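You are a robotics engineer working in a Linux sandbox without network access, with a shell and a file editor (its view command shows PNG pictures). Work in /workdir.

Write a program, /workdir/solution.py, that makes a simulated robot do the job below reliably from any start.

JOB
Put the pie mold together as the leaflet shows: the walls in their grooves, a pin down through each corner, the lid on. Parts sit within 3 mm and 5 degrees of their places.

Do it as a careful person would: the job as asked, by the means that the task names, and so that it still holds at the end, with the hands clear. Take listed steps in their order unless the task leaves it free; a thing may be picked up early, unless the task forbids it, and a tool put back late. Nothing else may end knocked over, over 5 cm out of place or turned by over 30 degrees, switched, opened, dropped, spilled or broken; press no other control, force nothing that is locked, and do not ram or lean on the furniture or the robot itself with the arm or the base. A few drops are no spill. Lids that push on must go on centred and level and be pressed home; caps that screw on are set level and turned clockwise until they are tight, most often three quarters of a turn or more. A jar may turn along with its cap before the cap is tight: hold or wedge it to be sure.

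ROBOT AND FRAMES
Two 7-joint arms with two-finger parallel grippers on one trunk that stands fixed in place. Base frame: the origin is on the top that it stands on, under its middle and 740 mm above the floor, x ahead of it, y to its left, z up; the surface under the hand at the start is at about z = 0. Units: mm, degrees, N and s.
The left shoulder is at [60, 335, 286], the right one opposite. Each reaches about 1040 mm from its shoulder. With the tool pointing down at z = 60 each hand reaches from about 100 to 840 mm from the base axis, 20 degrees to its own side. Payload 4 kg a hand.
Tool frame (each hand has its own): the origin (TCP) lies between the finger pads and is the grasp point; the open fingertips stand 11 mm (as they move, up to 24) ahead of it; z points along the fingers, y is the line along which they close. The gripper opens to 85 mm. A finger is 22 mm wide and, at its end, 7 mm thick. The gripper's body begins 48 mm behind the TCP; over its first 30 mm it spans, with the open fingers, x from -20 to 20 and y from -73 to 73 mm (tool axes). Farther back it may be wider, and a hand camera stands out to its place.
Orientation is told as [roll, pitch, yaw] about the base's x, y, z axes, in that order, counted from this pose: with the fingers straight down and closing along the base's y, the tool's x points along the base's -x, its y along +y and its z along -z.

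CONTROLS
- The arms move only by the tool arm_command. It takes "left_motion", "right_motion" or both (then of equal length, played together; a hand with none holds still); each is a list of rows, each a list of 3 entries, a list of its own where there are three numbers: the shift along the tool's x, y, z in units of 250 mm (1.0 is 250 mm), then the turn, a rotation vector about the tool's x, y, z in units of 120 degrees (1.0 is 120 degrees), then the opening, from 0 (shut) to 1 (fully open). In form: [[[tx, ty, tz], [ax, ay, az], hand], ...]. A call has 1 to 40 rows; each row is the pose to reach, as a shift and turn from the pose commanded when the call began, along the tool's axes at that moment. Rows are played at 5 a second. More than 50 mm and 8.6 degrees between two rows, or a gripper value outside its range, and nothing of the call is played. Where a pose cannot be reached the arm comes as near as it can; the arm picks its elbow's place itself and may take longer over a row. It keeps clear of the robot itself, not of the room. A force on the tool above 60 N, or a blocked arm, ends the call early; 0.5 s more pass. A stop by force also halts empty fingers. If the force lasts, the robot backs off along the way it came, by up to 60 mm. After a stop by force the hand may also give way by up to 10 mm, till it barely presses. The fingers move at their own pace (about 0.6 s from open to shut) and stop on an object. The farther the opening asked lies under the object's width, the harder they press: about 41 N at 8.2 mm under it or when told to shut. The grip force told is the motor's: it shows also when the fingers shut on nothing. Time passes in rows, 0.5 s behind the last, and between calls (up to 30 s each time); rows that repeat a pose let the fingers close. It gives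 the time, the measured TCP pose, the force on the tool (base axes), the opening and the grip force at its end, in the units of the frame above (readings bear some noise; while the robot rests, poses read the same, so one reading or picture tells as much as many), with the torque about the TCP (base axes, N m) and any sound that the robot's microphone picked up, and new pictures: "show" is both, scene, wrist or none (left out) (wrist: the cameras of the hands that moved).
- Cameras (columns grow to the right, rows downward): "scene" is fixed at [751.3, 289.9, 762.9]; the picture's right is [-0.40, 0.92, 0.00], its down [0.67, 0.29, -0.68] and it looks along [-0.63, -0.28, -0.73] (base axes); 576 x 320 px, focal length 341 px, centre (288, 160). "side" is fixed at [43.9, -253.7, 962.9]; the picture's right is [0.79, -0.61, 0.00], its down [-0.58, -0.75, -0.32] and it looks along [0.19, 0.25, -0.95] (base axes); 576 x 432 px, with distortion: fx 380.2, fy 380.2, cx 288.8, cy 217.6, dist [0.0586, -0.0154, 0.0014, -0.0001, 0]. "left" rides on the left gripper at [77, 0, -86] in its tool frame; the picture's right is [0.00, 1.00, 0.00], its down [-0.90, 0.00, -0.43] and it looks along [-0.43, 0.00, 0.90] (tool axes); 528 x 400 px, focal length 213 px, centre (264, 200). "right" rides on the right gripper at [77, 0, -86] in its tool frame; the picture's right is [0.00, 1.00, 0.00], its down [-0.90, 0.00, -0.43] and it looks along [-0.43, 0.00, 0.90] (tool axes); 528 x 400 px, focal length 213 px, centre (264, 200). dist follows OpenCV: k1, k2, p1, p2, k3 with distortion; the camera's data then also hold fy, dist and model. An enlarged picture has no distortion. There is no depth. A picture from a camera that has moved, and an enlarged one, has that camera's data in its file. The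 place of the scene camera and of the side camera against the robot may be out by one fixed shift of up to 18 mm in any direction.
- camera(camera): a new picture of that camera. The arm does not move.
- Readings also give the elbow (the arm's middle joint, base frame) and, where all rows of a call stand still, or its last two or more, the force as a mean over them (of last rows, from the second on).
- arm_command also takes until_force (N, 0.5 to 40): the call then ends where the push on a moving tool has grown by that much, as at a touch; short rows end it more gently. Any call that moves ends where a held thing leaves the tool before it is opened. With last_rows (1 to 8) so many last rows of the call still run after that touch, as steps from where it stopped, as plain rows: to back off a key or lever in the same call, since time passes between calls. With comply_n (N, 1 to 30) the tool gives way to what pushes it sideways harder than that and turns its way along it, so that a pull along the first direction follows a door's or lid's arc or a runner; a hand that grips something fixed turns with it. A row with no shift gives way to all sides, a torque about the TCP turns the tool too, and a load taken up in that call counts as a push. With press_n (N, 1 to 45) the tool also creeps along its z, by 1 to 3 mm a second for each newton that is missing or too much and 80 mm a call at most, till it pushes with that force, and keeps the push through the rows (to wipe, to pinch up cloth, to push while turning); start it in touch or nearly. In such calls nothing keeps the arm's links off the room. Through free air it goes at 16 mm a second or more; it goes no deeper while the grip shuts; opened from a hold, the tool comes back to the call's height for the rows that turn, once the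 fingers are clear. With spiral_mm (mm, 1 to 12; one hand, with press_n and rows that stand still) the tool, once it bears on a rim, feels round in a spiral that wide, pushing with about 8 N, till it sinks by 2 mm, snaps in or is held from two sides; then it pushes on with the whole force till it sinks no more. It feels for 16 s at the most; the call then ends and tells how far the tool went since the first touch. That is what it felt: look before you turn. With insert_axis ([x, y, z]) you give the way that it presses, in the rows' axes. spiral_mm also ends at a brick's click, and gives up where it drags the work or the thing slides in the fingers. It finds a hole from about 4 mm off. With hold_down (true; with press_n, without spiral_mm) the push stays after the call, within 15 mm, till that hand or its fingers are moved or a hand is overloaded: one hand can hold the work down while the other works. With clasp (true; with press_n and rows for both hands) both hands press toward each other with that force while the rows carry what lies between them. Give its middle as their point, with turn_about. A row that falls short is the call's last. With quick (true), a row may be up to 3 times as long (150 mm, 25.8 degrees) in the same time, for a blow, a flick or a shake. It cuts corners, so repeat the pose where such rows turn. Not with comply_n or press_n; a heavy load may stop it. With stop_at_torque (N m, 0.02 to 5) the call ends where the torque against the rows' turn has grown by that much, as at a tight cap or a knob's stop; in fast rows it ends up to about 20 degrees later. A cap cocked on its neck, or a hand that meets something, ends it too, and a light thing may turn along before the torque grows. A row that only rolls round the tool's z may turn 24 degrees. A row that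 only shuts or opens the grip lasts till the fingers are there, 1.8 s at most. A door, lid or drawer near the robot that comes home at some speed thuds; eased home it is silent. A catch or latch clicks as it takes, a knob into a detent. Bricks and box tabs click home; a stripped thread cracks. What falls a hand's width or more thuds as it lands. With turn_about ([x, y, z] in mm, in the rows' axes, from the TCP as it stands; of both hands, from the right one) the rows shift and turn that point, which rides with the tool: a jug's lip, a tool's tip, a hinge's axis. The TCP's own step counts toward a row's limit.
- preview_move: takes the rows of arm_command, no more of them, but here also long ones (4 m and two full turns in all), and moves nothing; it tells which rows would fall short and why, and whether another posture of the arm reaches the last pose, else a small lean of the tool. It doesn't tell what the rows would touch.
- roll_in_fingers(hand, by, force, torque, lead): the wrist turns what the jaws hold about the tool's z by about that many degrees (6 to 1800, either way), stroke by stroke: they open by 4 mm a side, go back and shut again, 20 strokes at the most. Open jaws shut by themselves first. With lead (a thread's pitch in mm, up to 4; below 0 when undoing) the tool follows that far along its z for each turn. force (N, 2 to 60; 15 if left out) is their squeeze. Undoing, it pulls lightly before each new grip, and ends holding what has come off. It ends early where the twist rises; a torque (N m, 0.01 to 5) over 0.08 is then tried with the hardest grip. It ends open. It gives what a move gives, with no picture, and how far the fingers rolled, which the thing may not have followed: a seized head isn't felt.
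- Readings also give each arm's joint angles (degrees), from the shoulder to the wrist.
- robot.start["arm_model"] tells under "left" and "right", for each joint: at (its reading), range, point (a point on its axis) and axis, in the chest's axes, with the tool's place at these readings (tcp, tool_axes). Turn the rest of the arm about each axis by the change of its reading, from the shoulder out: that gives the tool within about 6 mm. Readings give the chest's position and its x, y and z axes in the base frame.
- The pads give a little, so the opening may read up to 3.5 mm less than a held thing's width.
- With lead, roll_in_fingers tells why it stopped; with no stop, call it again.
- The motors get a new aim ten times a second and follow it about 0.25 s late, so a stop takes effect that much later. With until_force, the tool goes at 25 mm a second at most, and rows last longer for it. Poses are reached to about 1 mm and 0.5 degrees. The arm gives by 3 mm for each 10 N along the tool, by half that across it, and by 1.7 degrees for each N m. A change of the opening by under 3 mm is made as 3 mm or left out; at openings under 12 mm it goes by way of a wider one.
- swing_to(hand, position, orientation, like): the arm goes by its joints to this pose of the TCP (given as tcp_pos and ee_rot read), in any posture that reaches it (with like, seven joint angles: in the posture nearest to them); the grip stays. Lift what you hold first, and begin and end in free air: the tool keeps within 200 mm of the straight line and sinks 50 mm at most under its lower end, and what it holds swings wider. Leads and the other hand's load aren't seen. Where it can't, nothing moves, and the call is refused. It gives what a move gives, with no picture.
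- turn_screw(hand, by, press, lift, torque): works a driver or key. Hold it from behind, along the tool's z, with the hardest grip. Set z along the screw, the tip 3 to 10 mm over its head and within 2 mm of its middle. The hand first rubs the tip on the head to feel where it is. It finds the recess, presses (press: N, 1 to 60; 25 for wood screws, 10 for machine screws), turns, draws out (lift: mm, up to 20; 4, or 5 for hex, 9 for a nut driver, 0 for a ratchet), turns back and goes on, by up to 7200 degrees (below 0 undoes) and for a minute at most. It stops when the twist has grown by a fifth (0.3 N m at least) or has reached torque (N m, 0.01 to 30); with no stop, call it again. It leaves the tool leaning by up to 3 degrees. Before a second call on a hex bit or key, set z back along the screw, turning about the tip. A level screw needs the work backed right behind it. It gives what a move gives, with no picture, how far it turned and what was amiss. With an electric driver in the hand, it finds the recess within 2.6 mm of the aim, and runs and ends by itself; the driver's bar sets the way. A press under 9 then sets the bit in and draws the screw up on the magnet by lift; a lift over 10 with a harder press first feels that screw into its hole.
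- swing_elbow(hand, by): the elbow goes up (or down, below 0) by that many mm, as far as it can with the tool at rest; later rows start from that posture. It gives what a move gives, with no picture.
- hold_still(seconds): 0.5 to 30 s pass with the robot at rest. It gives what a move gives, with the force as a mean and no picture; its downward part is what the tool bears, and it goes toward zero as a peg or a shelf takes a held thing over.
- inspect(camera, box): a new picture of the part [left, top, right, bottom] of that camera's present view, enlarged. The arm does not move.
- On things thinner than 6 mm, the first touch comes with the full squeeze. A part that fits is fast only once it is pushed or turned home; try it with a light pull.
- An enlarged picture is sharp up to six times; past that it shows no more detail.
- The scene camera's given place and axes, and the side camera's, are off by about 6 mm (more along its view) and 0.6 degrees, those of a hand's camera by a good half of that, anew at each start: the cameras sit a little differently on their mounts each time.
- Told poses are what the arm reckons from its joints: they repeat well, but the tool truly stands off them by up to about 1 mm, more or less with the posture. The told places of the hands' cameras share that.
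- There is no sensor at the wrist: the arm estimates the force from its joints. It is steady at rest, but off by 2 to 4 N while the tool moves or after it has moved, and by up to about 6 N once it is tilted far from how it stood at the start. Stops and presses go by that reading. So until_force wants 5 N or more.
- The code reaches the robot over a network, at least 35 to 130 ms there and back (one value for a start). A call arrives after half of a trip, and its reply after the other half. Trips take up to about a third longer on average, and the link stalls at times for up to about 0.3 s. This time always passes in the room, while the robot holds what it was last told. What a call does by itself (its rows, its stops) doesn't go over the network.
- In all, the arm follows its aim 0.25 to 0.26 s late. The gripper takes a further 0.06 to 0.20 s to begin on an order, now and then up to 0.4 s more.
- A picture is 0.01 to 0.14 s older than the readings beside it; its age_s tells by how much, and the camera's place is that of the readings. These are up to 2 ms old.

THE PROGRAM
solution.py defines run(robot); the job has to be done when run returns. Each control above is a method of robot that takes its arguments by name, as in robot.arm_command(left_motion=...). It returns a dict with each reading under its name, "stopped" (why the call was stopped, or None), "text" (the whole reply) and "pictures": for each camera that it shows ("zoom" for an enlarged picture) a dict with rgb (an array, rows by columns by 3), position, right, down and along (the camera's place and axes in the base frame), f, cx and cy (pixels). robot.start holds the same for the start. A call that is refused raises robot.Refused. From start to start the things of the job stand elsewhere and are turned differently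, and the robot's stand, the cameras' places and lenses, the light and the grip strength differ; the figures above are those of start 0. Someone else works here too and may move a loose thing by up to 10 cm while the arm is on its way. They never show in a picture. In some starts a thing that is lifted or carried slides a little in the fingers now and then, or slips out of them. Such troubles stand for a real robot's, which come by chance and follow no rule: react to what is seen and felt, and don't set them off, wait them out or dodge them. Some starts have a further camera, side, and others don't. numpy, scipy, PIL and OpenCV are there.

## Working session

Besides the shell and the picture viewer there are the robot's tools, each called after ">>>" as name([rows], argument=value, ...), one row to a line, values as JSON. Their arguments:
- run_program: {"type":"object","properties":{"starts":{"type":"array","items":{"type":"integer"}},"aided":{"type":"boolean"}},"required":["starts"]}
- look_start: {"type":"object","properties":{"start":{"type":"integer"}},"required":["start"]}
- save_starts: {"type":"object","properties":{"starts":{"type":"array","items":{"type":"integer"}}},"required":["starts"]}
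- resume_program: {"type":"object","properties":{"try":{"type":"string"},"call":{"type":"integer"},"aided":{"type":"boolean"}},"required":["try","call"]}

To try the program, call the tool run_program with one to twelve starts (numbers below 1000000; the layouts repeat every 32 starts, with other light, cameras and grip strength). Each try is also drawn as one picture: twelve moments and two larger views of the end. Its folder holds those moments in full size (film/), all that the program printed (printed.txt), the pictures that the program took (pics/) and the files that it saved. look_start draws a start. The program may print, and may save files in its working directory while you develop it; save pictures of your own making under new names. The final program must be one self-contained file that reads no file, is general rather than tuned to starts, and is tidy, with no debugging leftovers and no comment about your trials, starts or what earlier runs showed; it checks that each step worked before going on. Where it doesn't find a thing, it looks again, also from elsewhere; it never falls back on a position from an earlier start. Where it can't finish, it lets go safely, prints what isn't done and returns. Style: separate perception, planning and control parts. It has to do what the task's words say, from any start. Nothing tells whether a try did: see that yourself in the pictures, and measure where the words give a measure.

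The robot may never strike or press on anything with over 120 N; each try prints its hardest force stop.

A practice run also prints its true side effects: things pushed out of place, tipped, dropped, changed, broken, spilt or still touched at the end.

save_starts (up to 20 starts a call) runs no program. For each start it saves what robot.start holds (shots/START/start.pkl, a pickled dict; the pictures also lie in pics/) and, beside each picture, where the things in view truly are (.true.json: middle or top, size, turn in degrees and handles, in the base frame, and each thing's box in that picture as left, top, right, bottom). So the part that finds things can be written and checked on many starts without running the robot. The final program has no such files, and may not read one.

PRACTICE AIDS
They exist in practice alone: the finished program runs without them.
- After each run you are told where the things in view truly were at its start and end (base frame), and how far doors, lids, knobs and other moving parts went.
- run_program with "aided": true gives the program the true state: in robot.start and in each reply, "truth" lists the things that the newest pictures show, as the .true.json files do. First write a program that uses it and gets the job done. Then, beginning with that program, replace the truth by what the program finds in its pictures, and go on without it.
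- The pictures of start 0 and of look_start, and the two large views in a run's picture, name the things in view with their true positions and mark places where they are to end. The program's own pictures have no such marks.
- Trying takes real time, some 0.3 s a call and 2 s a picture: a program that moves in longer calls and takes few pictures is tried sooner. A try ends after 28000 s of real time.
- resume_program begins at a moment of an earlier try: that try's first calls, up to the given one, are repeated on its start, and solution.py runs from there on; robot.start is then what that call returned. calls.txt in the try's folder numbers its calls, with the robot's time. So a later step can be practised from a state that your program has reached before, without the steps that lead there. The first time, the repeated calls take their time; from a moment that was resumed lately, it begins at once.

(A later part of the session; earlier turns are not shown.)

```bash
cd /workdir; cat src/20_parts.py src/45_table.py
```

```text
# ======================================================================================
# The kit: shapes of the parts, and their places on the base
# ======================================================================================

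WALL_HEIGHT, WALL_THICKNESS = 66.0, 2.5
GROOVE_FLOOR, BOARD_TOP = 4.0, 8.0
CORNER = np.array([84.25, 44.25])
PIN_LENGTH, PIN_SHAFT, PIN_HEAD_MIDDLE, PIN_HEAD_WIDTH = 68.0, 50.0, 59.0, 13.5
LID_HEIGHT, LID_LIP, KNOB_WIDTH = 32.0, 7.0, 23.7


def wall_shape(plate, foot, knuckle, knuckle_low, chevrons):
    """Origin under the middle of the foot, x along the wall, y out of the mold, z up."""
    knuckle_high = knuckle_low + 19.8
    boxes = [(-foot, foot, -5.2, 5.2, 0, 3.1), (-plate, plate, -1.27, 1.27, 3.1, WALL_HEIGHT - 0.25)]
    rods, circles, strokes = [], [], []
    for end in (-1, 1):
        boxes.append((end * (knuckle - 25.7), end * (knuckle - 5.5), 3, 6, knuckle_low + 1.9, knuckle_high - 2.2))
        rods.append((end * knuckle, 8, 5.95, knuckle_low, knuckle_high))
        circles.append((end * knuckle, 8, 3.7, knuckle_high, 1))
    for x in 8.0 * np.arange(-chevrons, chevrons + 1):
        strokes += [((x - 3.4, 1.6, 33.8), (x + 4.4, 1.6, z), Y) for z in (11, 57.5)]
    shape = Shape(boxes, rods, circles, strokes, bevel=0.45)
    shape.half_plate, shape.knuckle_top = plate, np.array([knuckle, 8, knuckle_high])
    return shape


def base_shape():
    boxes = [(-87.5, 87.5, -47.5, 47.5, 0, GROOVE_FLOOR), (-70.2, 70.2, -29.8, 29.8, GROOVE_FLOOR, 8)]
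    for side in (-1, 1):
        boxes += [(-87.5, 87.5, side * 42.7, side * 47.5, GROOVE_FLOOR, 8),
                  (side * 82.7, side * 87.5, -42.7, 42.7, GROOVE_FLOOR, 8)]
        boxes += [(side * 70.6, side * 82.7, end * 30.6, end * 42.7, GROOVE_FLOOR, 8) for end in (-1, 1)]
    return Shape(boxes, bevel=0.8, spacing=4.0)


LONG_WALL = wall_shape(74.1, 69.7, CORNER[0], 26.0, 6)
SHORT_WALL = wall_shape(37.7, 29.7, CORNER[1], 46.2, 1)
BASE = base_shape()
LID = Shape([(-78.2, 78.2, -38.2, 38.2, LID_LIP, 9.5), (-74, 74, -34, 34, 0, LID_LIP)],
            [(0, 0, 6.5, 9.5, 17.9), (0, 0, KNOB_WIDTH / 2, 17.9, LID_HEIGHT)], bevel=0.6, rod_bevels=[(0, 0), (3, 3)])
PIN = Shape([], [(0, 0, 1.95, 4.0, 52), (0, 0, 6.6, 52, 66)], [(0, 0, 5.2, PIN_LENGTH, 1), (0, 0, 5.2, PIN_SHAFT, -1)], spacing=1.2)
PIN.bounds[0, 2] = 0
POINT_OUTLINE = np.array([(0, 0, 0.3), (1.3, 1.45, 6.7), (0.6, 1.9, 6.9), (0, 2, 7.3), (0, 2, 14)])
PIN_POINT = Shape(strokes=[(a * [1, side, 1], b * [1, side, 1], X) for side in (-1, 1) for a, b in zip(POINT_OUTLINE, POINT_OUTLINE[1:])], spacing=0.8)
KNUCKLE_MOUTH, SOCKET_MOUTH = (Shape(circles=[(0, 0, rim, 0, 1), (0, 0, 3.7, 0, 1), (0, 0, 2.6, -1.5, 1)], spacing=1.0) for rim in (5.95, 11))
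WALLS = (LONG_WALL, SHORT_WALL)
NAMES = {LONG_WALL: "long wall", SHORT_WALL: "short wall", PIN: "corner pin", LID: "lid"}

BOARD = Shape([(-105, 105, -100, 100, 0, BOARD_TOP)], bevel=1.0, spacing=8.0)
SOCKET_DEPTH = 26.0
SOCKET = Shape([], [(0, 0, 11, 0, SOCKET_DEPTH)], spacing=2.5)
LEAFLET = Shape([(-210, 210, -1.5, 1.5, 0, 297)], spacing=8.0)
EASEL = Shape([(-210, 210, 60, 195, 0, 100), (-210, 210, 110, 195, 100, 190)], spacing=12.0)
BACKDROP = Shape([(-420, 420, 235, 260, 0, 800)], spacing=20.0)


class Place:
    """Where a part belongs, in the frame of the mold's base; it may sit there turned by any of turns."""

    def __init__(self, shape, position, yaw=0.0, turns=(0,)):
        self.shape, self.pose, self.turns = shape, pose(position, turn(Z, yaw)), turns

    @property
    def footing(self):
        """The places that have to be filled before this one."""
        earlier = [place for place in PLACES[:PLACES.index(self)] if place.shape is not self.shape]
        return [place for place in earlier if self.shape is not PIN or place.pose[:2, 3] @ self.pose[:2, 3] > 0]


PLACES = [
    *(Place(LONG_WALL, (0, side * 36.25, GROOVE_FLOOR), 90 - 90 * side) for side in (1, -1)),
    *(Place(SHORT_WALL, (side * 76.25, 0, GROOVE_FLOOR), -90 * side) for side in (1, -1)),
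    *(Place(PIN, (*(CORNER * sides), GROOVE_FLOOR + SHORT_WALL.knuckle_top[2] - PIN_SHAFT), turns=range(0, 360, 30))
      for sides in itertools.product((1, -1), repeat=2)),
    Place(LID, (0, 0, GROOVE_FLOOR + WALL_HEIGHT - LID_LIP), turns=(0, 180)),
]
MOLD_ROOM = Shape([(-92, 92, -52, 52, 0, 200)], spacing=8.0)


def assembly(places):
    """The base with parts in these places, as one shape."""
    boxes, rods = [], []
    for shape, where in [(BASE, np.eye(4)), *((place.shape, place.pose) for place in places)]:
        boxes += list(np.dstack([apply(where, shape.low), apply(where, shape.high)]))
        rods += [(*apply(where, (x, y, 0))[:2], radius, z0 + where[2, 3], z1 + where[2, 3]) for x, y, radius, z0, z1 in shape.rods]
    return Shape(boxes, rods, bevel=0.6, spacing=4.0)


# ======================================================================================
# The robot's own shapes
# ======================================================================================

FULL_OPENING, WRIST_BACK = 85.0, 309.5
ARM_FOOT = Shape([], [(0, 0, 57, 0, 200), (0, 0, 66, 200, 340)], spacing=15.0)
TRUNK = Shape([(-40, 70, -30, 30, 0, 130)], [(0, 0, 52, 0, 130), (-10, 0, 32, 130, 900)], spacing=15.0)


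def open_fingers():
    """The lines that the hand's camera sees on the open fingers, in the tool frame."""
    lines = [((10.4, 44.6, -24), (10.4, 44.6, 7)), ((10.4, 49.75, -24), (10.4, 49.75, 7)), ((-12.2, 43.3, -15), (-12.2, 43.3, 4)),
             ((-5.6, 43.3, 12.5), (4.4, 43.3, 12.5)), *3 * [((10.4, 45.2, z), (10.4, 49.2, z)) for z in (-25.85, 8.55)]]
    return Shape(strokes=[(*(np.array(line) * [1, side, 1]), X) for line in lines for side in (1, -1)], spacing=1.0)


OPEN_FINGERS = open_fingers()


def fingertip(opening):
    """How far ahead of the TCP the fingers end; they swing forward as they shut."""
    return -32.7 + np.sqrt(57.15 ** 2 - (opening / 2 - 5) ** 2)


@functools.lru_cache(maxsize=None)
def hand_shape(opening):
    """Fingers, linkage, palm, cameras and wrist in the tool frame."""
    inner, tip = opening / 2, fingertip(opening)
    boxes = [(-20, 20, -42, 42, -95, -48), (-54, -26, -18, 18, -122, -78),
             (38, 101, -22, 22, -128, -97), (88, 101, -22, 22, -97, -80), (36, 86, -44, 44, -181, -122)]
    for side in (-1, 1):
        boxes += [(-11, 11, side * inner, side * (inner + 7), tip - 37.5, tip),
                  (-9, 9, side * (inner + 7), side * (inner + 13.5), tip - 37.5, tip - 6),
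                  (-19.5, 19.5, side * 0.85 * inner, side * (inner + 31), tip - 52, tip - 37.5),
                  (-19.5, 19.5, side * max(inner - 25, 0), side * (0.55 * inner + 50), tip - 70, tip - 52),
                  (-14, 14, side * 20, side * (0.25 * inner + 63), -92, tip - 70)]
    return Shape(boxes, [(0, 0, 39, -260, -95), (0, 0, 50, -WRIST_BACK - 45, -260)], spacing=7.0)
# ======================================================================================
# Perception: what is known of the things on the table
# ======================================================================================

TABLE_REGION = np.array([(-25.0, -500), (880, 620)])
LEAST_MATCH = {LEAFLET: 0.4, BOARD: 0.43, BASE: 0.3, LID: 0.45, LONG_WALL: 0.33, SHORT_WALL: 0.33, PIN: 0.43}
CLOSE_MATCH = {LID: 0.54, LONG_WALL: 0.38, SHORT_WALL: 0.38, PIN: 0.43}


class Table:
    """The mold's base, the parts that are in their places on it, the loose parts, and the obstacles."""

    def __init__(self, arm_roots):
        self.fixtures = [Body(ARM_FOOT, pose(root)) for root in arm_roots] + [Body(TRUNK, np.eye(4))]
        self.leaflet, self.base, self.clutter = None, None, None
        self.boards, self.sockets, self.loose, self.phantoms, self.placed = [], [], [], [], {}

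    @property
    def mold(self):
        return [self.base, *self.placed.values()] if self.base else []

    @property
    def due(self):
        """The kind of part whose turn it is, or None once all are in place."""
        return next((place.shape for place in PLACES if place not in self.placed), None)

    def bodies(self, *left_out):
        stand = [self.leaflet, Body(EASEL, level(self.leaflet.pose))] if self.leaflet else []
        return [body for body in (*self.fixtures, *stand, *self.sockets, *self.mold, *self.loose) if body not in left_out]

    def obstacles(self, *left_out):
        """The bodies, the boards, and a screen behind the leaflet, where the table ends and furniture may stand."""
        return self.bodies(*left_out) + self.boards + ([Body(BACKDROP, level(self.leaflet.pose))] if self.leaflet else [])

    def goal(self, place, spin=0.0):
        return self.base.pose @ place.pose @ pose(axes=turn(Z, spin))

    def target(self, place, spin):
        """The goal with the base taken to be level: a lean that the pictures seem to show is an error of the fit."""
        return shifted(level(self.base.pose), self.base.pose[2, 3] * Z) @ inverse(self.base.pose) @ self.goal(place, spin)

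    def nearest_goal(self, place, part):
        return min((self.goal(place, spin) for spin in place.turns), key=lambda goal: gap(goal, part.pose)[1])

    def mouth(self, place):
        """Where a pin enters the upper knuckle on its way to this place, given how the short wall truly stands."""
        wall = next(self.placed[earlier] for earlier in place.footing if earlier.shape is SHORT_WALL)
        tops = apply(wall.pose, SHORT_WALL.knuckle_top * [[1, 1, 1], [-1, 1, 1]])
        top = min(tops, key=lambda top: np.linalg.norm(top - self.goal(place)[:3, 3]))
        return Body(KNUCKLE_MOUTH, pose((*top[:2], GROOVE_FLOOR + SHORT_WALL.knuckle_top[2])))

    def open_places(self, shape):
        return [place for place in PLACES if place.shape is shape and place not in self.placed]

    def goals(self, shape):
        return [self.goal(place, spin) for place in self.open_places(shape) for spin in place.turns]

    def missing(self, shape, held=()):
        return max(0, len(self.open_places(shape)) - sum(part.shape is shape for part in (*self.loose, *held)))

    def in_the_way(self):
        """The loose parts that lie where the mold is to grow."""
        return [part for part in self.loose if Body(MOLD_ROOM, self.base.pose).clearance(part.cloud) < 4]

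    def wanted(self):
        """The loose parts to take next: those in the mold's way, else those whose turn it is; but first what lies on them."""
        parts = self.in_the_way() or [part for part in self.loose if part.shape is self.due]
        covers = [other for other in self.loose if any(lies_on(other, part) for part in parts)]
        return [part for part in parts if not any(lies_on(other, part) for other in covers)] or covers

    def roughness(self, part):
        """How much of the table under the part showed edges in the last survey; infinite where the table may have ended."""
        low, high = part.shape.bounds + [[-6], [6]]
        spread = np.stack(np.meshgrid(*(np.arange(a, b + 3, 4.0) for a, b in zip(low, high))), -1).reshape(-1, 3)
        x, y = np.round((apply(part.pose, spread)[:, :2] - TABLE_REGION[0]) / Relief.CELL).astype(int).T
        inside = min(x.min(), y.min()) >= 0 and x.max() < self.clutter.shape[1] and y.max() < self.clutter.shape[0]
        return self.clutter[y, x].mean() if inside else np.inf

    def free_sockets(self):
        return [socket for socket in self.sockets if all(socket.clearance(part.cloud) > -4 for part in self.loose)]

    # ---------------------------------------------------------------------------- the mold

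    def locate_mold(self, views, others=(), spread=1.0, finest=1.0):
        """Fits the base with all that is on it. Gives how well they match."""
        others = [*self.bodies(), *others]
        for place, part in self.placed.items():
            part.pose = self.nearest_goal(place, part)
        belief = rough_belief(self.base, spread)
        shake_into_place(self.mold, views, belief, np.geomspace(3.5 * spread, 1.2 * finest, 7), others)
        adjust(self.mold, views, belief, finest * np.array([1.5, 1.2, 1]), others)
        adjust([self.base], views, Belief(self.base.pose, (0.5, 0.5, 0.5, 0.1, 0.1, 0.3)), [finest] * 3, others)
        for part in self.placed.values():
            play = Belief(part.pose, (0.7, 0.7, 0.4, 0.7, 0.4, 0.4), part.pose)
            adjust([part], views, play, finest * np.array([1.5, 1.2, 1, 1, 1]), others)
        return edge_match(views, self.mold, 1.2 * finest, others)[0]

    def search_mold(self, views):
        """Looks all over the table for the base with what is on it."""
        shape = assembly(self.placed) if self.placed else BASE
        found = search(shape, views, TABLE_REGION, self.bodies(*self.mold), hints=self.mold and [Body(shape, self.base.pose)])
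        log("  search mold", [(body.match, body.centre) for body in found])  # DEV
        if found and found[0].match > LEAST_MATCH[BASE]:
            place = found[0].pose
            if self.base and gap(place, self.base.pose)[1] > 90:
                place = place @ pose(axes=turn(Z, 180))
            for part in self.placed.values():
                part.pose = place @ inverse(self.base.pose) @ part.pose
            self.base = Body(BASE, place)

    def is_near(self, place, part):
        """Whether the part is of the right kind and stands roughly in the place."""
        offset = part.centre - Body(place.shape, self.nearest_goal(place, part)).centre
        return part.shape is place.shape and np.linalg.norm(offset) < 9 and part.lean < 20

    def sits_in(self, place, part):
        """Whether the part is where it belongs. Pins, and what later parts hold in place, are given more slack."""
        goal = Body(part.shape, self.nearest_goal(place, part))
        offset = part.centre - goal.centre
        rise = max(abs(offset[2]), 0 if part.shape is PIN else (part.corners - goal.corners)[:, 2].max())
        slack = 1.5 * (part.shape is PIN or any(place in later.footing for later in self.placed))
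        log("  sits", descr(part), offset.round(1), round(rise, 1))  # DEV
        return np.linalg.norm(offset[:2]) < 3 + slack and rise < 2.6 + slack and part.lean < 8

    def unseat(self):
        """Counts the placed parts that lack their footing as loose."""
        for place in PLACES:
            if place in self.placed and not all(earlier in self.placed for earlier in place.footing):
                self.loose.append(self.placed.pop(place))

    def adopt(self):
        """Counts the loose parts on the base as placed, if all of them turn out to sit in their places."""
        parts, placed = self.in_the_way(), dict(self.placed)
        for place, part in itertools.product(PLACES, parts):
            free = place not in placed and all(earlier in placed for earlier in place.footing)
            if free and self.is_near(place, part) and part.match > CLOSE_MATCH[part.shape] and self.sits_in(place, part):
                placed[place] = part
        if len(placed) == len(self.placed) + len(parts):
            self.placed, self.loose = placed, [part for part in self.loose if part not in parts]

    def give_up_places(self):
        """Counts all placed parts as loose, so that they are taken off again."""
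        self.placed, self.loose = {}, [*self.loose, *self.placed.values()]

    def check_mold(self, views):
        """Fits each placed part on its own. Gives the places that are in doubt; a seated pin vouches for its two walls.

        Each shot is first brought into line with the mold, so that the arm's own errors drop out.
        """
        shots = {}
        for view in views:
            shots.setdefault(view.shot, []).append(view)
        for shot, own in shots.items():
            before = self.base.pose
            self.locate_mold(own, spread=0.6, finest=0.7)
            for earlier in itertools.takewhile(lambda other: other is not shot, shots):
                earlier.pose = self.base.pose @ inverse(before) @ earlier.pose
        for place, part in self.placed.items():
            goal = Body(part.shape, self.nearest_goal(place, part))
            polish(part, views, self.bodies(), Belief(goal.pose, (1.5, 1.5, 2.5, 2, 2, 1), pose(goal.centre)), 0.7)
            if part.shape is PIN:
                part.match = min(part.match, shows_brass(views, part, self.bodies(part)))
        sure = [place for place, part in self.placed.items() if self.sits_in(place, part) and part.match >= CLOSE_MATCH[part.shape]]
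        pinned = [wall for place in sure if place.shape is PIN for wall in place.footing]
        return [place for place in self.placed if place not in sure + pinned]

    # ---------------------------------------------------------------------------- the loose parts

    def find_leaflet(self, views):
        before, self.leaflet = self.leaflet, None
        found = search(LEAFLET, views, TABLE_REGION, self.bodies(), hints=[before] if before else [])
        self.leaflet = found[0] if found and found[0].match > LEAST_MATCH[LEAFLET] else before

    def take_stock(self, views, held):
        """Finds the loose parts anew in views of the whole table, the sure ones first."""
        hints = [*self.loose, *(Body(place.shape, self.goal(place)) for place in PLACES if place not in self.placed)]
        self.sockets, self.loose = self.free_sockets(), []
        for least, shape in itertools.product((SURE_MATCH, LEAST_MATCH), (LID, PIN, LONG_WALL, SHORT_WALL)):
            if self.missing(shape, held):
                found = search(shape, views, TABLE_REGION, self.bodies(), self.missing(shape, held), hints, self.phantoms)
                log("  find", [descr(body) for body in found])  # DEV
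                self.loose += [body for body in found if body.match > least[shape]]
                self.note_sockets()
        self.boards = [body for body in search(BOARD, views, TABLE_REGION, self.bodies(), 2) if body.match > LEAST_MATCH[BOARD]]
        edges = Relief(views, TABLE_REGION, self.bodies()).level(1).max(0) > 20
        things = (np.vstack([body.corners[:, :2] for body in self.bodies()]) - TABLE_REGION[0]) / Relief.CELL
        between = cv2.fillConvexPoly(np.zeros(edges.shape, np.uint8), cv2.convexHull(things.astype(np.int32)), 1)
        self.clutter = np.where(between, edges, np.inf)

    def note_sockets(self):
        """A pin that stands upright at a board's height stands in a socket."""
        self.sockets = self.free_sockets()
        for pin in self.loose:
            if pin.shape is PIN and pin.lean < 10 and abs(pin.pose[2, 3] - BOARD_TOP) < 3:
                self.sockets.append(Body(SOCKET, pose(apply(pin.pose, SOCKET_DEPTH * Z) - SOCKET_DEPTH * Z)))

    def refresh(self, part, views, finest=0.7):
        """Fits a loose part to close views. Tells whether it is still there."""
        others = self.bodies(part)
        best = right_way_round(polish(Body(part.shape, part.pose), views, others, finest=finest), views, others, finest)
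        if part.shape is PIN:
            best = right_way_up(best, views, others, finest)
            best.match = min(best.match, shows_brass(views, best, others))
        log("  refresh", descr(best))  # DEV
        snap("refresh", views, [best], others)  # DEV
        if best.match > CLOSE_MATCH[part.shape]:
            part.pose, part.match = best.pose, best.match
        return best.match > CLOSE_MATCH[part.shape]

    def dismiss(self, part):
        """Notes that a loose part is not where it seemed."""
        self.sockets = self.free_sockets()
        self.loose.remove(part)
        self.note_sockets()
        self.phantoms.append(part)
```

```bash
cd /workdir; cat src/60_control.py; cat dev/lib.py; cat dev/x_drop.py dev/x_cap.py; ls runs | tail -22
```

```text
# ======================================================================================
# Control: moving one arm and its camera
# ======================================================================================

PARKED_JOINTS = np.array([0.0, 0, 0, 38, 0, 108, 0])


class Setback(Exception):
    """A step did not work out; the job looks again and tries anew."""


class NoRoute(Setback):
    """An arm cannot get to a pose, and has not set out for it."""


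class Arm:
    """One arm: what it was last told, what it last read, and what it holds."""

    def __init__(self, robot, name):
        self.robot, self.name, self.reading = robot, name, robot.start
        chest = pose(robot.start["chest position"], Rotation.from_matrix(np.array(robot.start["chest axes"]).T).as_matrix())
        self.chain = Chain(robot.start["arm_model"][name], chest)
        self.side = np.sign(self.chain.root[1])
        self.aim, self.grip, self.parked = self.pose, FULL_OPENING, False
        self.load, self.grasp, self.misses = None, None, 0
        picture = robot.start["pictures"][name]
        self.focal, self.middle = picture["f"], np.array([picture["cx"], picture["cy"]])
        self.frame = np.array(picture["rgb"].shape[1::-1])
        self.camera = inverse(self.pose) @ View.told_pose(picture)

    @property
    def pose(self):
        axes = Rotation.from_euler("xyz", self.reading[self.name + "_ee_rot"], degrees=True).as_matrix()
        return pose(self.reading[self.name + "_tcp_pos"], axes @ TOOL_DOWN)

    @property
    def opening(self):
        return max(self.reading[self.name + "_opening"], 0.0)

    @property
    def force(self):
        return np.array(self.reading[self.name + "_wrist_force"])

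    @property
    def joints(self):
        return np.array(self.reading[self.name + "_joint angles"])

    @property
    def hand(self):
        return Body(hand_shape(round(self.opening)), self.pose)

    @property
    def carried(self):
        """The load where it now is."""
        return Body(self.load.shape, self.pose @ self.load.pose)

    @property
    def bite(self):
        """How deep the load sits between the fingers."""
        cloud = self.load.cloud
        return fingertip(self.grasp.width) - cloud[np.abs(cloud[:, 0]) < 11, 2].min(initial=fingertip(self.grasp.width))

    @property
    def slides(self):
        """By how much the load may have slid since it was last seen, and still be in the fingers."""
        return np.arange(-max((self.load.pose @ self.grasp.tool)[2, 3], 0), max(self.bite, 1), 3.0)

    def rows(self, path):
        """Rows for a path; the turn stays continuous past half a turn."""
        rows, last = [], np.zeros(3)
        for place in path:
            local = inverse(self.aim) @ place
            spin = Rotation.from_matrix(local[:3, :3]).as_rotvec(degrees=True)
            last = min(spin, spin - 360 * unit(spin), key=lambda option: np.linalg.norm(option - last))
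            rows.append([(local[:3, 3] / 250).tolist(), (last / 120).tolist(), float(self.grip / FULL_OPENING)])
        return rows

    def can_follow(self, path):
        picked = path[::-1][::int(np.ceil(len(path) / 40))][::-1]
        try:
            reply = self.robot.preview_move(**{self.name + "_motion": self.rows(picked)})
        except self.robot.Refused as refusal:
            log("   preview refused", refusal)  # DEV
            return False
        if "fall short" in reply["text"]: log("   preview", reply["text"][:200], self.joints.round(), path[-1][:3, 3].round())  # DEV
        return "fall short" not in reply["text"]

    def follow(self, path, touching=False, **options):
        """Plays a path. Gives why it stopped early, or None."""
        while path:
            count = next((i for i, place in enumerate(path[:40]) if gap(self.aim, place)[1] > 100), min(40, len(path)))
            piece, path = path[:max(count, 1)], path[max(count, 1):]
            self.reading = self.robot.arm_command(**{self.name + "_motion": self.rows(piece)}, show="none", **options)
            stopped = self.reading["stopped"] or ("out of reach" if "out of reach" in self.reading["text"] else None)
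            if stopped:
                log("   stopped", self.name, stopped, self.pose[:3, 3], self.force)  # DEV
                self.aim = self.pose
                return stopped
            miss = twist_between(piece[-1], self.pose)
            self.aim = twisted(piece[-1], miss * (0 if touching else 1.0 if np.linalg.norm(miss[:3]) > 4 else 0.25))
        return None

    def move(self, goal, step=45.0):
        """Goes straight to the goal, through free air."""
        stopped = self.follow(straight(self.aim, goal, step))
        if stopped:
            raise Setback(f"the {self.name} arm was stopped: {stopped}")

    def feel(self, goal, step=2.0, force=10.0):
        """Creeps toward the goal. Tells whether something holds the tool back; a second, slower touch confirms it."""
        way, touched = unit(goal[:3, 3] - self.pose[:3, 3]), False
        while not touched and self.follow(straight(self.aim, goal, step), touching=True, until_force=force):
            touched = self.follow(straight(self.aim, goal, 1.0)[:10], touching=True, until_force=force)
        log("   feel", bool(touched), twist_between(goal, self.pose)[:3].round(1), self.force)  # DEV
        self.check_load()
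        return bool(touched) or (goal - self.pose)[:3, 3] @ way > 1.5

    def wiggle(self, middle, radius):
        """Circles outward and back in round a pose, level with the table."""
        radii = radius * np.interp(np.arange(28), (0, 10, 20, 27), (0.2, 1, 1, 0))
        self.follow([shifted(middle, size * turn(Z, 45 * i)[:, 0]) for i, size in enumerate(radii)], touching=True)
        log("   wiggle", twist_between(middle, self.pose)[:3].round(1), self.force)  # DEV

    def ease_down(self, goal):
        """Lowers the load to the goal, shaking it past edges that it catches on. Gives how far above it it stays."""
        def above():
            return self.pose[2, 3] - goal[2, 3]

        for radius in (0, 1.3, 2.2):
            if radius:
                self.wiggle(shifted(goal, max(above() - 2, 0) * Z), radius)
            self.feel(shifted(goal, -3.5 * Z), 1.0, 8.0)
            if above() < 1:
                break
        return above()

    def peck(self, goal):
        """Lowers a pin gently to the goal; where it lands on a rim, it lifts off and tries beside. Tells whether it got there."""
        for attempt, shift in enumerate([np.zeros(3), *(1.5 * turn(Z, yaw) @ unit(goal[:3, 1] * [1, 1, 0]) for yaw in (90, 270, 0, 180))]):
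            if attempt:
                self.move(shifted(self.aim, 4 * Z))
                self.settle(shifted(goal, shift + (self.aim - goal)[2, 3] * Z))
            self.follow(straight(self.aim, shifted(goal, shift), 0.8), touching=True, until_force=6)
            log("   peck", attempt, twist_between(goal, self.pose)[:3].round(1), self.force)  # DEV
            self.check_load()
            if (self.pose - goal)[2, 3] < 2.5:
                return True
        return False

    def wipe(self, shift, force=9.0):
        """Moves level with the table while the fingertips press on what is under them."""
        self.aim = self.pose
        down = self.aim[:3, :3].T @ -Z
        self.follow(straight(self.aim, shifted(self.aim, shift), 3.0), touching=True, press_n=force, insert_axis=down.tolist())
        log("   wipe", self.pose[:3, 3], self.force, self.reading["text"][:200])  # DEV

    def check_load(self):
        if self.load and self.opening < max(self.grasp.width - 4, 0.8):
            shape, self.load = self.load.shape, None
            raise Setback(f"a {NAMES[shape]} slipped out of the fingers")

    def settle(self, goal, tolerance=(0.3, 0.15)):
        """Goes to the goal and takes out what the arm is still off by."""
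        self.move(goal, 15.0)
        for _ in range(3):
            if (np.array(gap(self.pose, goal)) < tolerance).all():
                break
            self.aim = self.pose
            self.move(goal)

    def set_grip(self, opening):
        self.grip = float(np.clip(opening, 0, FULL_OPENING))
        self.follow([self.aim] * 5, touching=True)

    def swing(self, goal, like):
        """Goes by the joints; tells whether the arm got there."""
        angles = Rotation.from_matrix(goal[:3, :3] @ TOOL_DOWN).as_euler("xyz", degrees=True)
        try:
            self.reading = self.robot.swing_to(hand=self.name, position=goal[:3, 3].tolist(),
                                               orientation=angles.tolist(), like=like.tolist())
        except self.robot.Refused as refusal:
            log("   swing refused", self.name, refusal, self.joints.round(), like.round())  # DEV
            return False
        arrived = gap(self.pose, goal)[0] < 4 and not self.reading["stopped"]
        if not arrived: log("   swing failed", self.name, self.reading["text"][:200])  # DEV
        self.aim = goal if arrived else self.pose
        return arrived

    def rise(self, height):
        """Lifts the hand and its load straight up until all is above the height."""
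        lift = height - lowest(self.aim, self.opening, self.load)
        if lift > 1:
            self.follow(straight(self.aim, shifted(self.aim, lift * Z)))

    def withdraw(self):
        """Takes the hand, with what it still holds, up and out of whatever it is among."""
        if self.load and self.opening < max(self.grasp.width - 4, 0.8):
            self.load = None
        if not self.parked:
            self.aim = self.pose
            if not self.load and self.pose[2, 3] < 250:
                self.follow(straight(self.aim, backed_off(self.aim, 40), 10.0))
            if self.load and lowest(self.aim, self.opening, self.load) < 75:
                self.feel(shifted(self.aim, 60 * Z), 5.0, 20.0)
            self.rise(CRUISE + 30)

    def change_posture(self, goal, room):
        """Swings, high over the table, into the posture that suits the goal."""
        (posture,), _ = self.chain.postures([goal])
        if not self.parked:
            self.rise(300)
        for roll, (x, y) in itertools.product((posture[6], self.joints[6]), ((310, 200), (330, 60), (380, 300))):
            tools = [tool_down((x, y * self.side, 400 if self.load else 340), yaw) for yaw in range(0, 360, 15)]
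            joints, strains = self.chain.postures(tools)
            best = np.argmin(strains + np.abs(joints[:, 6] - roll) / 30)
            if room.clearance([tools[best]], self.opening, self.load) > 20 and self.swing(tools[best], joints[best]):
                self.parked = False
                return
        raise NoRoute(f"the {self.name} arm finds no way to its work")

    def travel(self, goal, room):
        """Goes to a goal in free air, round whatever is in the way; a last stretch down among the things is felt out."""
        for fresh_posture in (self.parked, True):
            if fresh_posture:
                self.change_posture(goal, room)
            for path in itertools.islice(plan_routes(self, goal, room), 4):
                if self.can_follow(path):
                    high = max((i + 1 for i, tool in enumerate(path) if lowest(tool, self.opening, self.load) > 90), default=0)
                    stopped = self.follow(path[:high]) or self.follow(path[high:], until_force=25)
                    log("  travel", self.name, len(path), goal[:3, 3].round(), self.joints.round(), stopped or "")  # DEV
                    if stopped:
                        raise Setback(f"the {self.name} arm was stopped: {stopped}")
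                    return
        raise NoRoute(f"the {self.name} arm finds no route")

    def park(self, room):
        """Folds the arm up, out of the other's way."""
        if not self.parked:
            self.rise(300)
            joints = PARKED_JOINTS + [0, 0, 0, 0, 0, 0, np.clip(self.joints[6], -90, 90)]
            goal = self.chain.poses(joints)[0]
            if not self.swing(goal, joints):
                self.change_posture(tool_down((330, 200 * self.side, 340), 150 * self.side), room)
                if not self.swing(goal, joints):
                    raise Setback(f"the {self.name} arm cannot be folded up")
            self.parked = True

    def pixels(self, tool, points):
        """Where the points show in the camera's whole picture with the tool at a pose, and their depths."""
        local = apply(inverse(tool @ self.camera), points)
        depth = np.maximum(local[:, 2:], 30)
        return self.middle + self.focal * local[:, :2] / depth, depth

    def frame_round(self, points, margin):
        """The part of the picture that holds the points with margin (mm) round them."""
        pixels, depth = self.pixels(self.pose, points)
        pad = margin * self.focal / depth
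        low, high = np.clip((pixels - pad).min(0), 0, self.frame), np.clip((pixels + pad).max(0), 0, self.frame)
        size = self.frame * np.clip(((high - low) / self.frame).max(), 1 / 5.5, 1)
        corner = np.clip((low + high - size) / 2, 0, self.frame - size)
        return [*corner, *(corner + size)]

    def pictures(self, boxes):
        """Views of parts of the camera's picture, once the arm rests."""
        self.reading = self.robot.hold_still(seconds=0.5)
        self.check_load()
        shot = Shot(self.pose @ self.camera, [self.hand])
        return [View(self.robot.inspect(camera=self.name, box=[int(round(edge)) for edge in box])["pictures"]["zoom"], shot)
                for box in boxes]

    def look_at(self, *point_sets, margin=12.0):
        return self.pictures([self.frame_round(points, margin) for points in point_sets])

    def calibrate(self):
        """Finds how the camera sits on the hand."""
        if self.opening < FULL_OPENING - 1:
            self.set_grip(FULL_OPENING)
        lines = apply(self.pose, OPEN_FINGERS.skeleton)
        views = self.look_at(*(lines[side * OPEN_FINGERS.skeleton[:, 1] > 0] for side in (1, -1)))
        views[0].shot.hand.clear()
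        self.camera = self.camera @ camera_error(views, self.pose)

    def look_round(self):
        """Views of all that the fingers leave free, and of the whole picture."""
        return self.pictures([np.tile(self.frame, 2) * box for box in ((0, 0, 0.59, 0.59), (0.41, 0, 1, 0.59), (0, 0, 1, 1))])
import os
os.environ['OMP_NUM_THREADS']='1';os.environ['OPENBLAS_NUM_THREADS']='1'
import pickle,glob,sys,re,time,json
for f in sorted(glob.glob('/workdir/src/[0-8]*.py')): exec(compile(open(f).read(),f,'exec'))
np.set_printoptions(suppress=True,precision=2,linewidth=170)
def load_views(f,cal=False):
    d=pickle.load(open(f,'rb'))
    shots=[Shot(s['told'],[Body(hand_shape(round(2*abs(h[1])) if len(h)==2 else h[2]),h[0]) for h in s['hand']]) for s in d['shots']]
    views=[View(dict(rgb=cv2.imdecode(v['png'],1),f=v['f'],cx=v['cx'],cy=v['cy']),shots[v['shot']]) for v in d['views']]
    if cal:
        for m in set(s['mount'] for s in d['shots']):
            own=[sh for sh,s in zip(shots,d['shots']) if s['mount']==m];Es=[]
            for sh in own[:3]:
                v=min((v for v in views if v.shot is sh),key=lambda v:v.focal);h=sh.hand;sh.hand=[]
                Es.append(twist_between(np.eye(4),camera_error([v],h[0].pose)));sh.hand=h
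            for sh in own: sh.pose=sh.pose@twisted(np.eye(4),np.median(Es,0))
    return views,d['extra']
def draw(v,bodies,sc=1):
    im=cv2.resize(v.rgb[:,:,::-1],None,fx=sc,fy=sc,interpolation=cv2.INTER_CUBIC)
    im=(255*(im/255.)**0.7).astype(np.uint8)
    for b in bodies:
        _,px,n,_,w=v.outline(b,bodies)
        for q,ww in zip((px+.5)*sc-.5,w): cv2.circle(im,tuple(np.round(q*8).astype(int)),6,(0,255,0) if ww>.7 else (255,0,255),-1,cv2.LINE_AA,3)
    return im
def mont(ims,cols,sc=1,name='m'):
    H=max(i.shape[0] for i in ims);W=max(i.shape[1] for i in ims)
    ims=[np.pad(i if i.ndim==3 else np.dstack([i]*3),((0,H-i.shape[0]),(0,W-i.shape[1]),(0,0))) for i in ims]
    while len(ims)%cols: ims.append(np.zeros_like(ims[0]))
    m=np.vstack([np.hstack(ims[i:i+cols]) for i in range(0,len(ims),cols)])
    if sc!=1:m=cv2.resize(m,None,fx=sc,fy=sc,interpolation=cv2.INTER_AREA if sc<1 else cv2.INTER_CUBIC)
    cv2.imwrite(f'/workdir/dev/{name}.png',m)
KINDS={'pie mold base':BASE,'long mold wall':LONG_WALL,'short mold wall':SHORT_WALL,'pie mold lid':LID,'corner pin':PIN,'leaflet':LEAFLET}
TAG={BASE:'base',LONG_WALL:'long',SHORT_WALL:'short',LID:'lid',PIN:'pin',LEAFLET:'leaf'}
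SURVEYS=(2,3,5,7,9,12,17,18,19,25,28,31)
FIXED=[Body(ARM_FOOT,pose((60,330,0))),Body(ARM_FOOT,pose((60,-330,0))),Body(TRUNK,pose())]
def true_centre(t):
    c=np.array(t['centre'],float)
    if t['name']=='leaflet': c=c+turn(Z,t['yaw'])@[0,-19,0]
    return c
def nearest_truth(T,b):
    ts=[t for t in T if KINDS.get(t['name']) is b.shape]
    if not ts: return None,999
    t=min(ts,key=lambda t:np.linalg.norm(true_centre(t)-b.centre))
    return t,np.linalg.norm(true_centre(t)-b.centre)
def descr(b):
    return '%s c=%s yaw=%.1f tilt=%.1f'%(TAG[b.shape],np.round(b.centre,1),heading(b.pose[:3,0]),angle_between(b.pose[:3,2],Z))
def log(*a): print(*a)
def snap(*a): pass
def load_snap(f):
    views,ex=load_views(f)
    mk=lambda L:[Body(globals()[n],p) for n,p,m in L]
    return views,mk(ex.get('bodies',[])),mk(ex.get('others',[])),ex['truth']
def draw(v,bodies,others=(),sc=1):
    im=cv2.resize(v.rgb[:,:,::-1],None,fx=sc,fy=sc,interpolation=cv2.INTER_CUBIC)
    im=(255*(im/255.)**0.7).astype(np.uint8)
    for b in bodies:
        _,px,n,_,w=v.outline(b,[*bodies,*others])
        for q,ww in zip((px+.5)*sc-.5,w): cv2.circle(im,tuple(np.round(q*8).astype(int)),6,(0,255,0) if ww>.7 else (255,0,255),-1,cv2.LINE_AA,3)
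    return im
def rundir(s): return sorted(glob.glob(f'/workdir/runs/*_start{s}'))[-1] if str(s).isdigit() else '/workdir/runs/'+s
class FakeRobot:
    Refused=KeyError
    def __init__(s,n): s.start=pickle.load(open(f'/workdir/shots/{n}/start.pkl','rb'))
def fake_job(n,dumpfile=None):
    job=Job(FakeRobot(n))
    if dumpfile:
        ex=pickle.load(open(dumpfile,'rb'))['extra'];t=job.table
        for nm,p,m in ex['bodies']:
            b=Body(globals()[nm],p);b.match=m
            if nm=='LEAFLET': t.leaflet=b
            elif nm=='BASE': t.base=b
            elif nm=='SOCKET': t.sockets.append(b)
            elif b.shape in NAMES:
                pl=[q for q in PLACES if q.shape is b.shape and gap(t.nearest_goal(q,b),b.pose)[0]<6]
                if pl: t.placed[pl[0]]=b
                else: t.loose.append(b)
    return job
def state_job(run,call):
    import types
    g=globals();sv={k:g[k] for k in ('log','snap','descr','TAG')}
    exec(open('/workdir/src/90_dev.py').read(),g);g.update(sv)
    d=rundir(run);job=Job(FakeRobot(int(d.split('start')[-1])%32))
    st=load_state(open(d+'/state_%04d.z'%call,'rb').read())
    job.table.__dict__.update(st['table'])
    for a,s in zip(job.arms,st['arms']): a.__dict__.update(s)
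    return job,st['truth']
def dump(*a): pass
def keep(*a): pass
def pic_view(run,n):
    d=json.load(open(rundir(run)+'/pics/%03d_zoom.json'%n));d['rgb']=cv2.imread(rundir(run)+'/pics/%03d_zoom.png'%n)[:,:,::-1]
    return View(d,Shot(View.told_pose(d)))
DROP_P={LONG_WALL:0.2,SHORT_WALL:0.25,PIN:0.45,LID:0.5}
DROP=dict(rng=None,n=0,left=None,salt=3,most=4,far=0.5)
_grip=Job.grip
def _grip2(self,arm,part,grasp):
    _grip(self,arm,part,grasp)
    if DROP['rng'] is None: DROP['rng']=np.random.default_rng([DROP['salt'],int(abs(self.robot.start['pictures']['left']['rgb'].astype(int).sum()))])
    r=DROP['rng'];DROP['left']=None
    if DROP['n']<DROP['most'] and r.random()<DROP_P[part.shape]:
        DROP['left']=r.uniform(25,150) if r.random()>DROP['far'] else r.uniform(150,400)
Job.grip=_grip2
_follow=Arm.follow
def _follow2(self,path,touching=False,**options):
    if self.load and DROP['left'] is not None and not touching and path:
        pts=np.array([p[:3,3] for p in [self.aim,*path]]);cum=np.cumsum(np.linalg.norm(np.diff(pts,axis=0),axis=1))
        k=int(np.searchsorted(cum,DROP['left']))
        if k<len(path) and k<36 and gap(self.aim,path[min(k+2,len(path)-1)])[1]<170:
            rows=self.rows((path+[path[-1]]*3)[:k+3])
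            for row in rows[k:]: row[2]=min(1.0,(self.grasp.width+12)/85)
            self.reading=self.robot.arm_command(**{self.name+'_motion':rows},show='none')
            self.aim=self.pose;DROP['left']=None;DROP['n']+=1
            log('DROP',TAG[self.load.shape],self.name,self.pose[:3,3])
            print('DROP',TAG[self.load.shape],self.pose[:3,3].round())
            _follow(self,[self.aim]*4,True)
            return 'the held thing left the tool'
        DROP['left']-=cum[-1]
    return _follow(self,path,touching,**options)
Arm.follow=_follow2
_survey_cap=Job.survey
def _survey2(self):
    if DEV['calls']>2000: raise RuntimeError('practice cap')
    _survey_cap(self)
Job.survey=_survey2
038_start211
038_start212
038_start213
038_start214
038_start215
038_start216
038_start217
038_start218
038_start219
039_start213
039_start216
039_start217
040_start161
040_start162
040_start163
040_start164
040_start165
040_start166
040_start167
040_start177
040_start179
040_start184
```

```bash
cd /workdir; W=170 dev/L 177 | grep -E "fit|set down|SETBACK|DROP|drag|sits|exit|grip|wipe" | head -70; ls runs/040_start177 | head -100 | tr '\n' ' '
```

```text
63 fit long 0.55 [274.7 291.2 41.6] yaw=-1.1 lean=0.3 <[-0.3 -0.8 0.6] -0 t0> right 3.8
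84 grip right 2.9 [0.5 -0.7 2.8]
84 exit [0. 0. 9.]
87 DROP long right [276.9 265.8 170.5]
143 fit long 0.52 [275.4 289.9 41.9] yaw=-1.1 lean=0.6 <[-0.6 -1.1 0.9] -0 t0> right 4.3
164 grip right 2.9 [0.4 0.7 1.]
164 exit [0. 0. 9.]
212 sits long 0.70 [304.5 76.2 37.6] yaw=-74.7 lean=0.2 <[0.5 0.2 0.6] 0 t0> [-0.1 0.1 0.2] 0.3
212 fit long 0.47 [352.1 459.1 13.3] yaw=137.8 lean=101.2 <[1.1 -1.9 1.3] -0 t101> left 6.6
235 grip left 65.9 [2.1 0.9 2.3]
235 exit [0. 0. 9.]
254 grip right 2.9 [-0.8 0.3 1.3]
260 DROP long right [295.5 -16.9 210.]
325 sits long 0.18 [307.2 78.6 38.3] yaw=-74.8 lean=3.5 <[3.2 2.6 1.3] 0 t0> [2.9 2.4 1.6] 2.4
358 fit long 0.59 [359.3 -13.3 19.3] yaw=16.9 lean=92.8 <[0.3 -0.3 0.3] -0 t93> right 22.5
382 grip right 65.9 [1.7 -1.2 0.5]
382 exit [0. 0. 9.]
403 grip left 2.9 [2. 0.7 0.5]
405 set down at [154. 70. 0.] 89.99999999999999
418 fit long 0.62 [269.6 67.7 14.] yaw=-74.9 lean=89.6 <[-0.4 -0.3 -0.] 0 t90> left 200.0
427 SETBACK a long wall cannot be taken 
489 fit long 0.66 [269.8 67.6 14.2] yaw=-75.0 lean=89.8 <[-0.2 -0.4 0.2] 0 t90> left 200.0
497 drag long 0.62 [269.5 67.8 14.1] yaw=-74.9 lean=89.8 <[-0.5 -0.2 0.1] 0 t90> right [-0. -15. 0.] [269. 68. 34.] [0. 0. -1.]
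507 wipe [270.6 57.6 34.5] [0.9 5.1 8.6] clock: 798.2
509 fit long 0.62 [269.5 52.8 14.1] yaw=-74.9 lean=89.8 <[-0.5 -13.2 0.1] 0 t90> right 21.6
518 SETBACK a long wall cannot be taken 
572 fit long 0.48 [153.1 67.3 105.1] yaw=90.1 lean=2.8 <[2.1 -2.7 -33.9] 0 t0> left 1.4
589 SETBACK a long wall is not where it seemed 
651 fit long 0.65 [269.6 66.7 14.5] yaw=-74.9 lean=89.8 <[-0.4 0.7 0.5] 0 t90> left 200.0
659 SETBACK a long wall cannot be taken 
721 fit long 0.56 [270. 67.1 11.1] yaw=-74.9 lean=83.9 <[-0. 1.1 -2.9] 0 t90> left 200.0
729 SETBACK a long wall cannot be taken 
791 fit long 0.64 [269.6 66.4 14.4] yaw=-74.8 lean=89.9 <[-0.4 0.4 0.4] 0 t90> left 200.0
799 SETBACK a long wall cannot be taken 
867 fit long 0.61 [150.7 70.2 34.2] yaw=90.1 lean=0.6 <[-0.3 -0.8 1.2] 0 t0> right 1.5
889 grip right 2.9 [0.1 0.5 0.2]
889 exit [0. 0. 9.]
935 sits long 0.62 [226.3 53.6 37.2] yaw=105.4 lean=0.3 <[0.3 -0.4 0.2] 0 t0> [-0.3 -0.5 0.2] 0.5
935 SETBACK no long wall is in sight 
998 sits long 0.62 [225.6 53.7 37.3] yaw=105.4 lean=0.4 <[-0.4 -0.3 0.3] 0 t0> [-0.4 -0.6 0.1] 0.4
1007 fit long 0.63 [269.6 66.8 14.2] yaw=-74.9 lean=89.5 <[-0.4 -0.2 0.2] 0 t90> left 200.0
1015 SETBACK a long wall cannot be taken 
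1078 sits long 0.60 [225.1 53.6 36.6] yaw=105.3 lean=0.2 <[-0.9 -0.4 -0.4] 0 t0> [-0.3 -0.7 0.1] 0.4
1087 fit long 0.67 [269.7 66.8 14.2] yaw=-74.9 lean=90.0 <[-0.3 -0.2 0.2] 0 t90> left 200.0
1095 fit long 0.60 [225.1 53.6 36.6] yaw=105.3 lean=0.2 <[-0.9 -0.4 -0.4] 0 t0> left 1.3
1103 sits long 0.57 [225.5 54. 36.8] yaw=105.5 lean=0.8 <[-0.5 0. -0.2] 0 t0> [0.1 -0.3 0.3] 0.5
1113 grip left 2.9 [0.9 -1. -0.6]
1113 exit [0. 0. 9.]
1114 set down at [426. 150. 0.] -90.00000000000003
1126 fit long 0.59 [269.6 66.8 14.] yaw=-74.8 lean=89.8 <[-0.4 -0.2 0.] 0 t90> left 200.0
1137 SETBACK a long wall cannot be taken 
1205 fit long 0.56 [430.4 149.5 33.5] yaw=-90.1 lean=0.8 <[0.4 -0.5 0.5] -0 t0> right 2.0
1225 grip right 2.9 [-0.5 0. 0.1]
1225 exit [0. 0. 9.]
1313 sits long 0.60 [226.1 53.9 36.2] yaw=105.4 lean=0.4 <[0.1 -0.1 -0.8] -1 t0> [0.1 -0.2 -0.8] 0.8
1313 SETBACK no long wall is in sight 
1376 sits long 0.64 [225.3 53.7 36.2] yaw=105.4 lean=0.3 <[-0.7 -0.3 -0.8] -1 t0> [-0. -0.4 -0.6] 0.6
1385 fit long 0.60 [274.3 68.5 13.9] yaw=-74.5 lean=89.5 <[-0.7 0.5 -0.1] -1 t90> left 200.0
1393 SETBACK a long wall cannot be taken 
1457 sits long 0.63 [225.3 53.5 36.1] yaw=105.4 lean=0.5 <[-0.7 -0.5 -0.9] -1 t0> [-0.1 -0.3 -0.9] 0.9
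1466 fit long 0.56 [273.6 67.7 14.9] yaw=-74.5 lean=80.4 <[-1.4 -0.3 0.9] -0 t90> left 200.0
1474 fit long 0.63 [225.3 53.5 36.1] yaw=105.4 lean=0.5 <[-0.7 -0.5 -0.9] -1 t0> left 1.3
1482 sits long 0.60 [225.9 54.3 36.5] yaw=105.6 lean=0.7 <[-0.1 0.3 -0.5] -0 t0> [0.5 0.4 -0.4] 0.4
1492 grip left 2.9 [1.1 -0.8 0.2]
1492 exit [0. 0. 9.]
1493 set down at [174. -10. 0.] 89.99999999999999
1504 fit long 0.60 [274.4 68.5 14.2] yaw=-74.5 lean=89.4 <[-0.6 0.5 0.2] -0 t90> left 200.0
1513 drag long 0.61 [274.7 68.3 14.2] yaw=-74.4 lean=89.6 <[-0.3 0.3 0.2] -0 t90> right [-13. 7. 0.] [275. 68. 34.] [0. 0. -1.]
1523 wipe [264.8 75. 34.5] [4.3 -1.1 8.1] clock: 2346.9
1525 fit long 0.61 [261.7 75.8 14.2] yaw=-74.4 lean=89.6 <[-9.3 6.8 0.2] 3 t90> right 19.0
001_survey.pkl 002_refresh.pkl 003_hover.pkl 004_survey.pkl 005_refresh.pkl 006_hover.pkl 007_sight.pkl 008_sight.pkl 009_sight.pkl 010_inspect.pkl 011_refresh.pkl 012_hover.pkl 013_taker.pkl 014_inspect.pkl 015_refresh.pkl 016_refresh.pkl 017_refresh.pkl 018_refresh.pkl 019_survey.pkl 020_refresh.pkl 021_hover.pkl 022_taker.pkl 023_refresh.pkl 024_refresh.pkl 025_survey.pkl 026_refresh.pkl 027_refresh.pkl 028_survey.pkl 029_refresh.pkl 030_refresh.pkl 031_refresh.pkl 032_survey.pkl 033_refresh.pkl 034_refresh.pkl 035_survey.pkl 036_refresh.pkl 037_refresh.pkl 038_survey.pkl 039_refresh.pkl 040_survey.pkl 041_refresh.pkl 042_hover.pkl 043_sight.pkl 044_sight.pkl 045_sight.pkl 046_inspect.pkl 047_inspect.pkl 048_refresh.pkl 049_survey.pkl 050_refresh.pkl 051_inspect.pkl 052_refresh.pkl 053_survey.pkl 054_refresh.pkl 055_refresh.pkl 056_hover.pkl 057_refresh.pkl 058_survey.pkl 059_refresh.pkl 060_hover.pkl 061_sight.pkl 062_sight.pkl 063_sight.pkl 064_sight.pkl 065_sight.pkl 066_sight.pkl 067_inspect.pkl 068_inspect.pkl 069_refresh.pkl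 070_survey.pkl 071_refresh.pkl 072_inspect.pkl 073_refresh.pkl 074_survey.pkl 075_refresh.pkl 076_refresh.pkl 077_hover.pkl 078_refresh.pkl 079_refresh.pkl 080_survey.pkl 081_refresh.pkl 082_hover.pkl 083_sight.pkl 084_sight.pkl 085_sight.pkl 086_inspect.pkl 087_inspect.pkl 088_refresh.pkl 089_survey.pkl 090_refresh.pkl 091_inspect.pkl 092_refresh.pkl 093_survey.pkl 094_refresh.pkl 095_refresh.pkl 096_hover.pkl 097_refresh.pkl 098_refresh.pkl 099_refresh.pkl 100_refresh.pkl 
```

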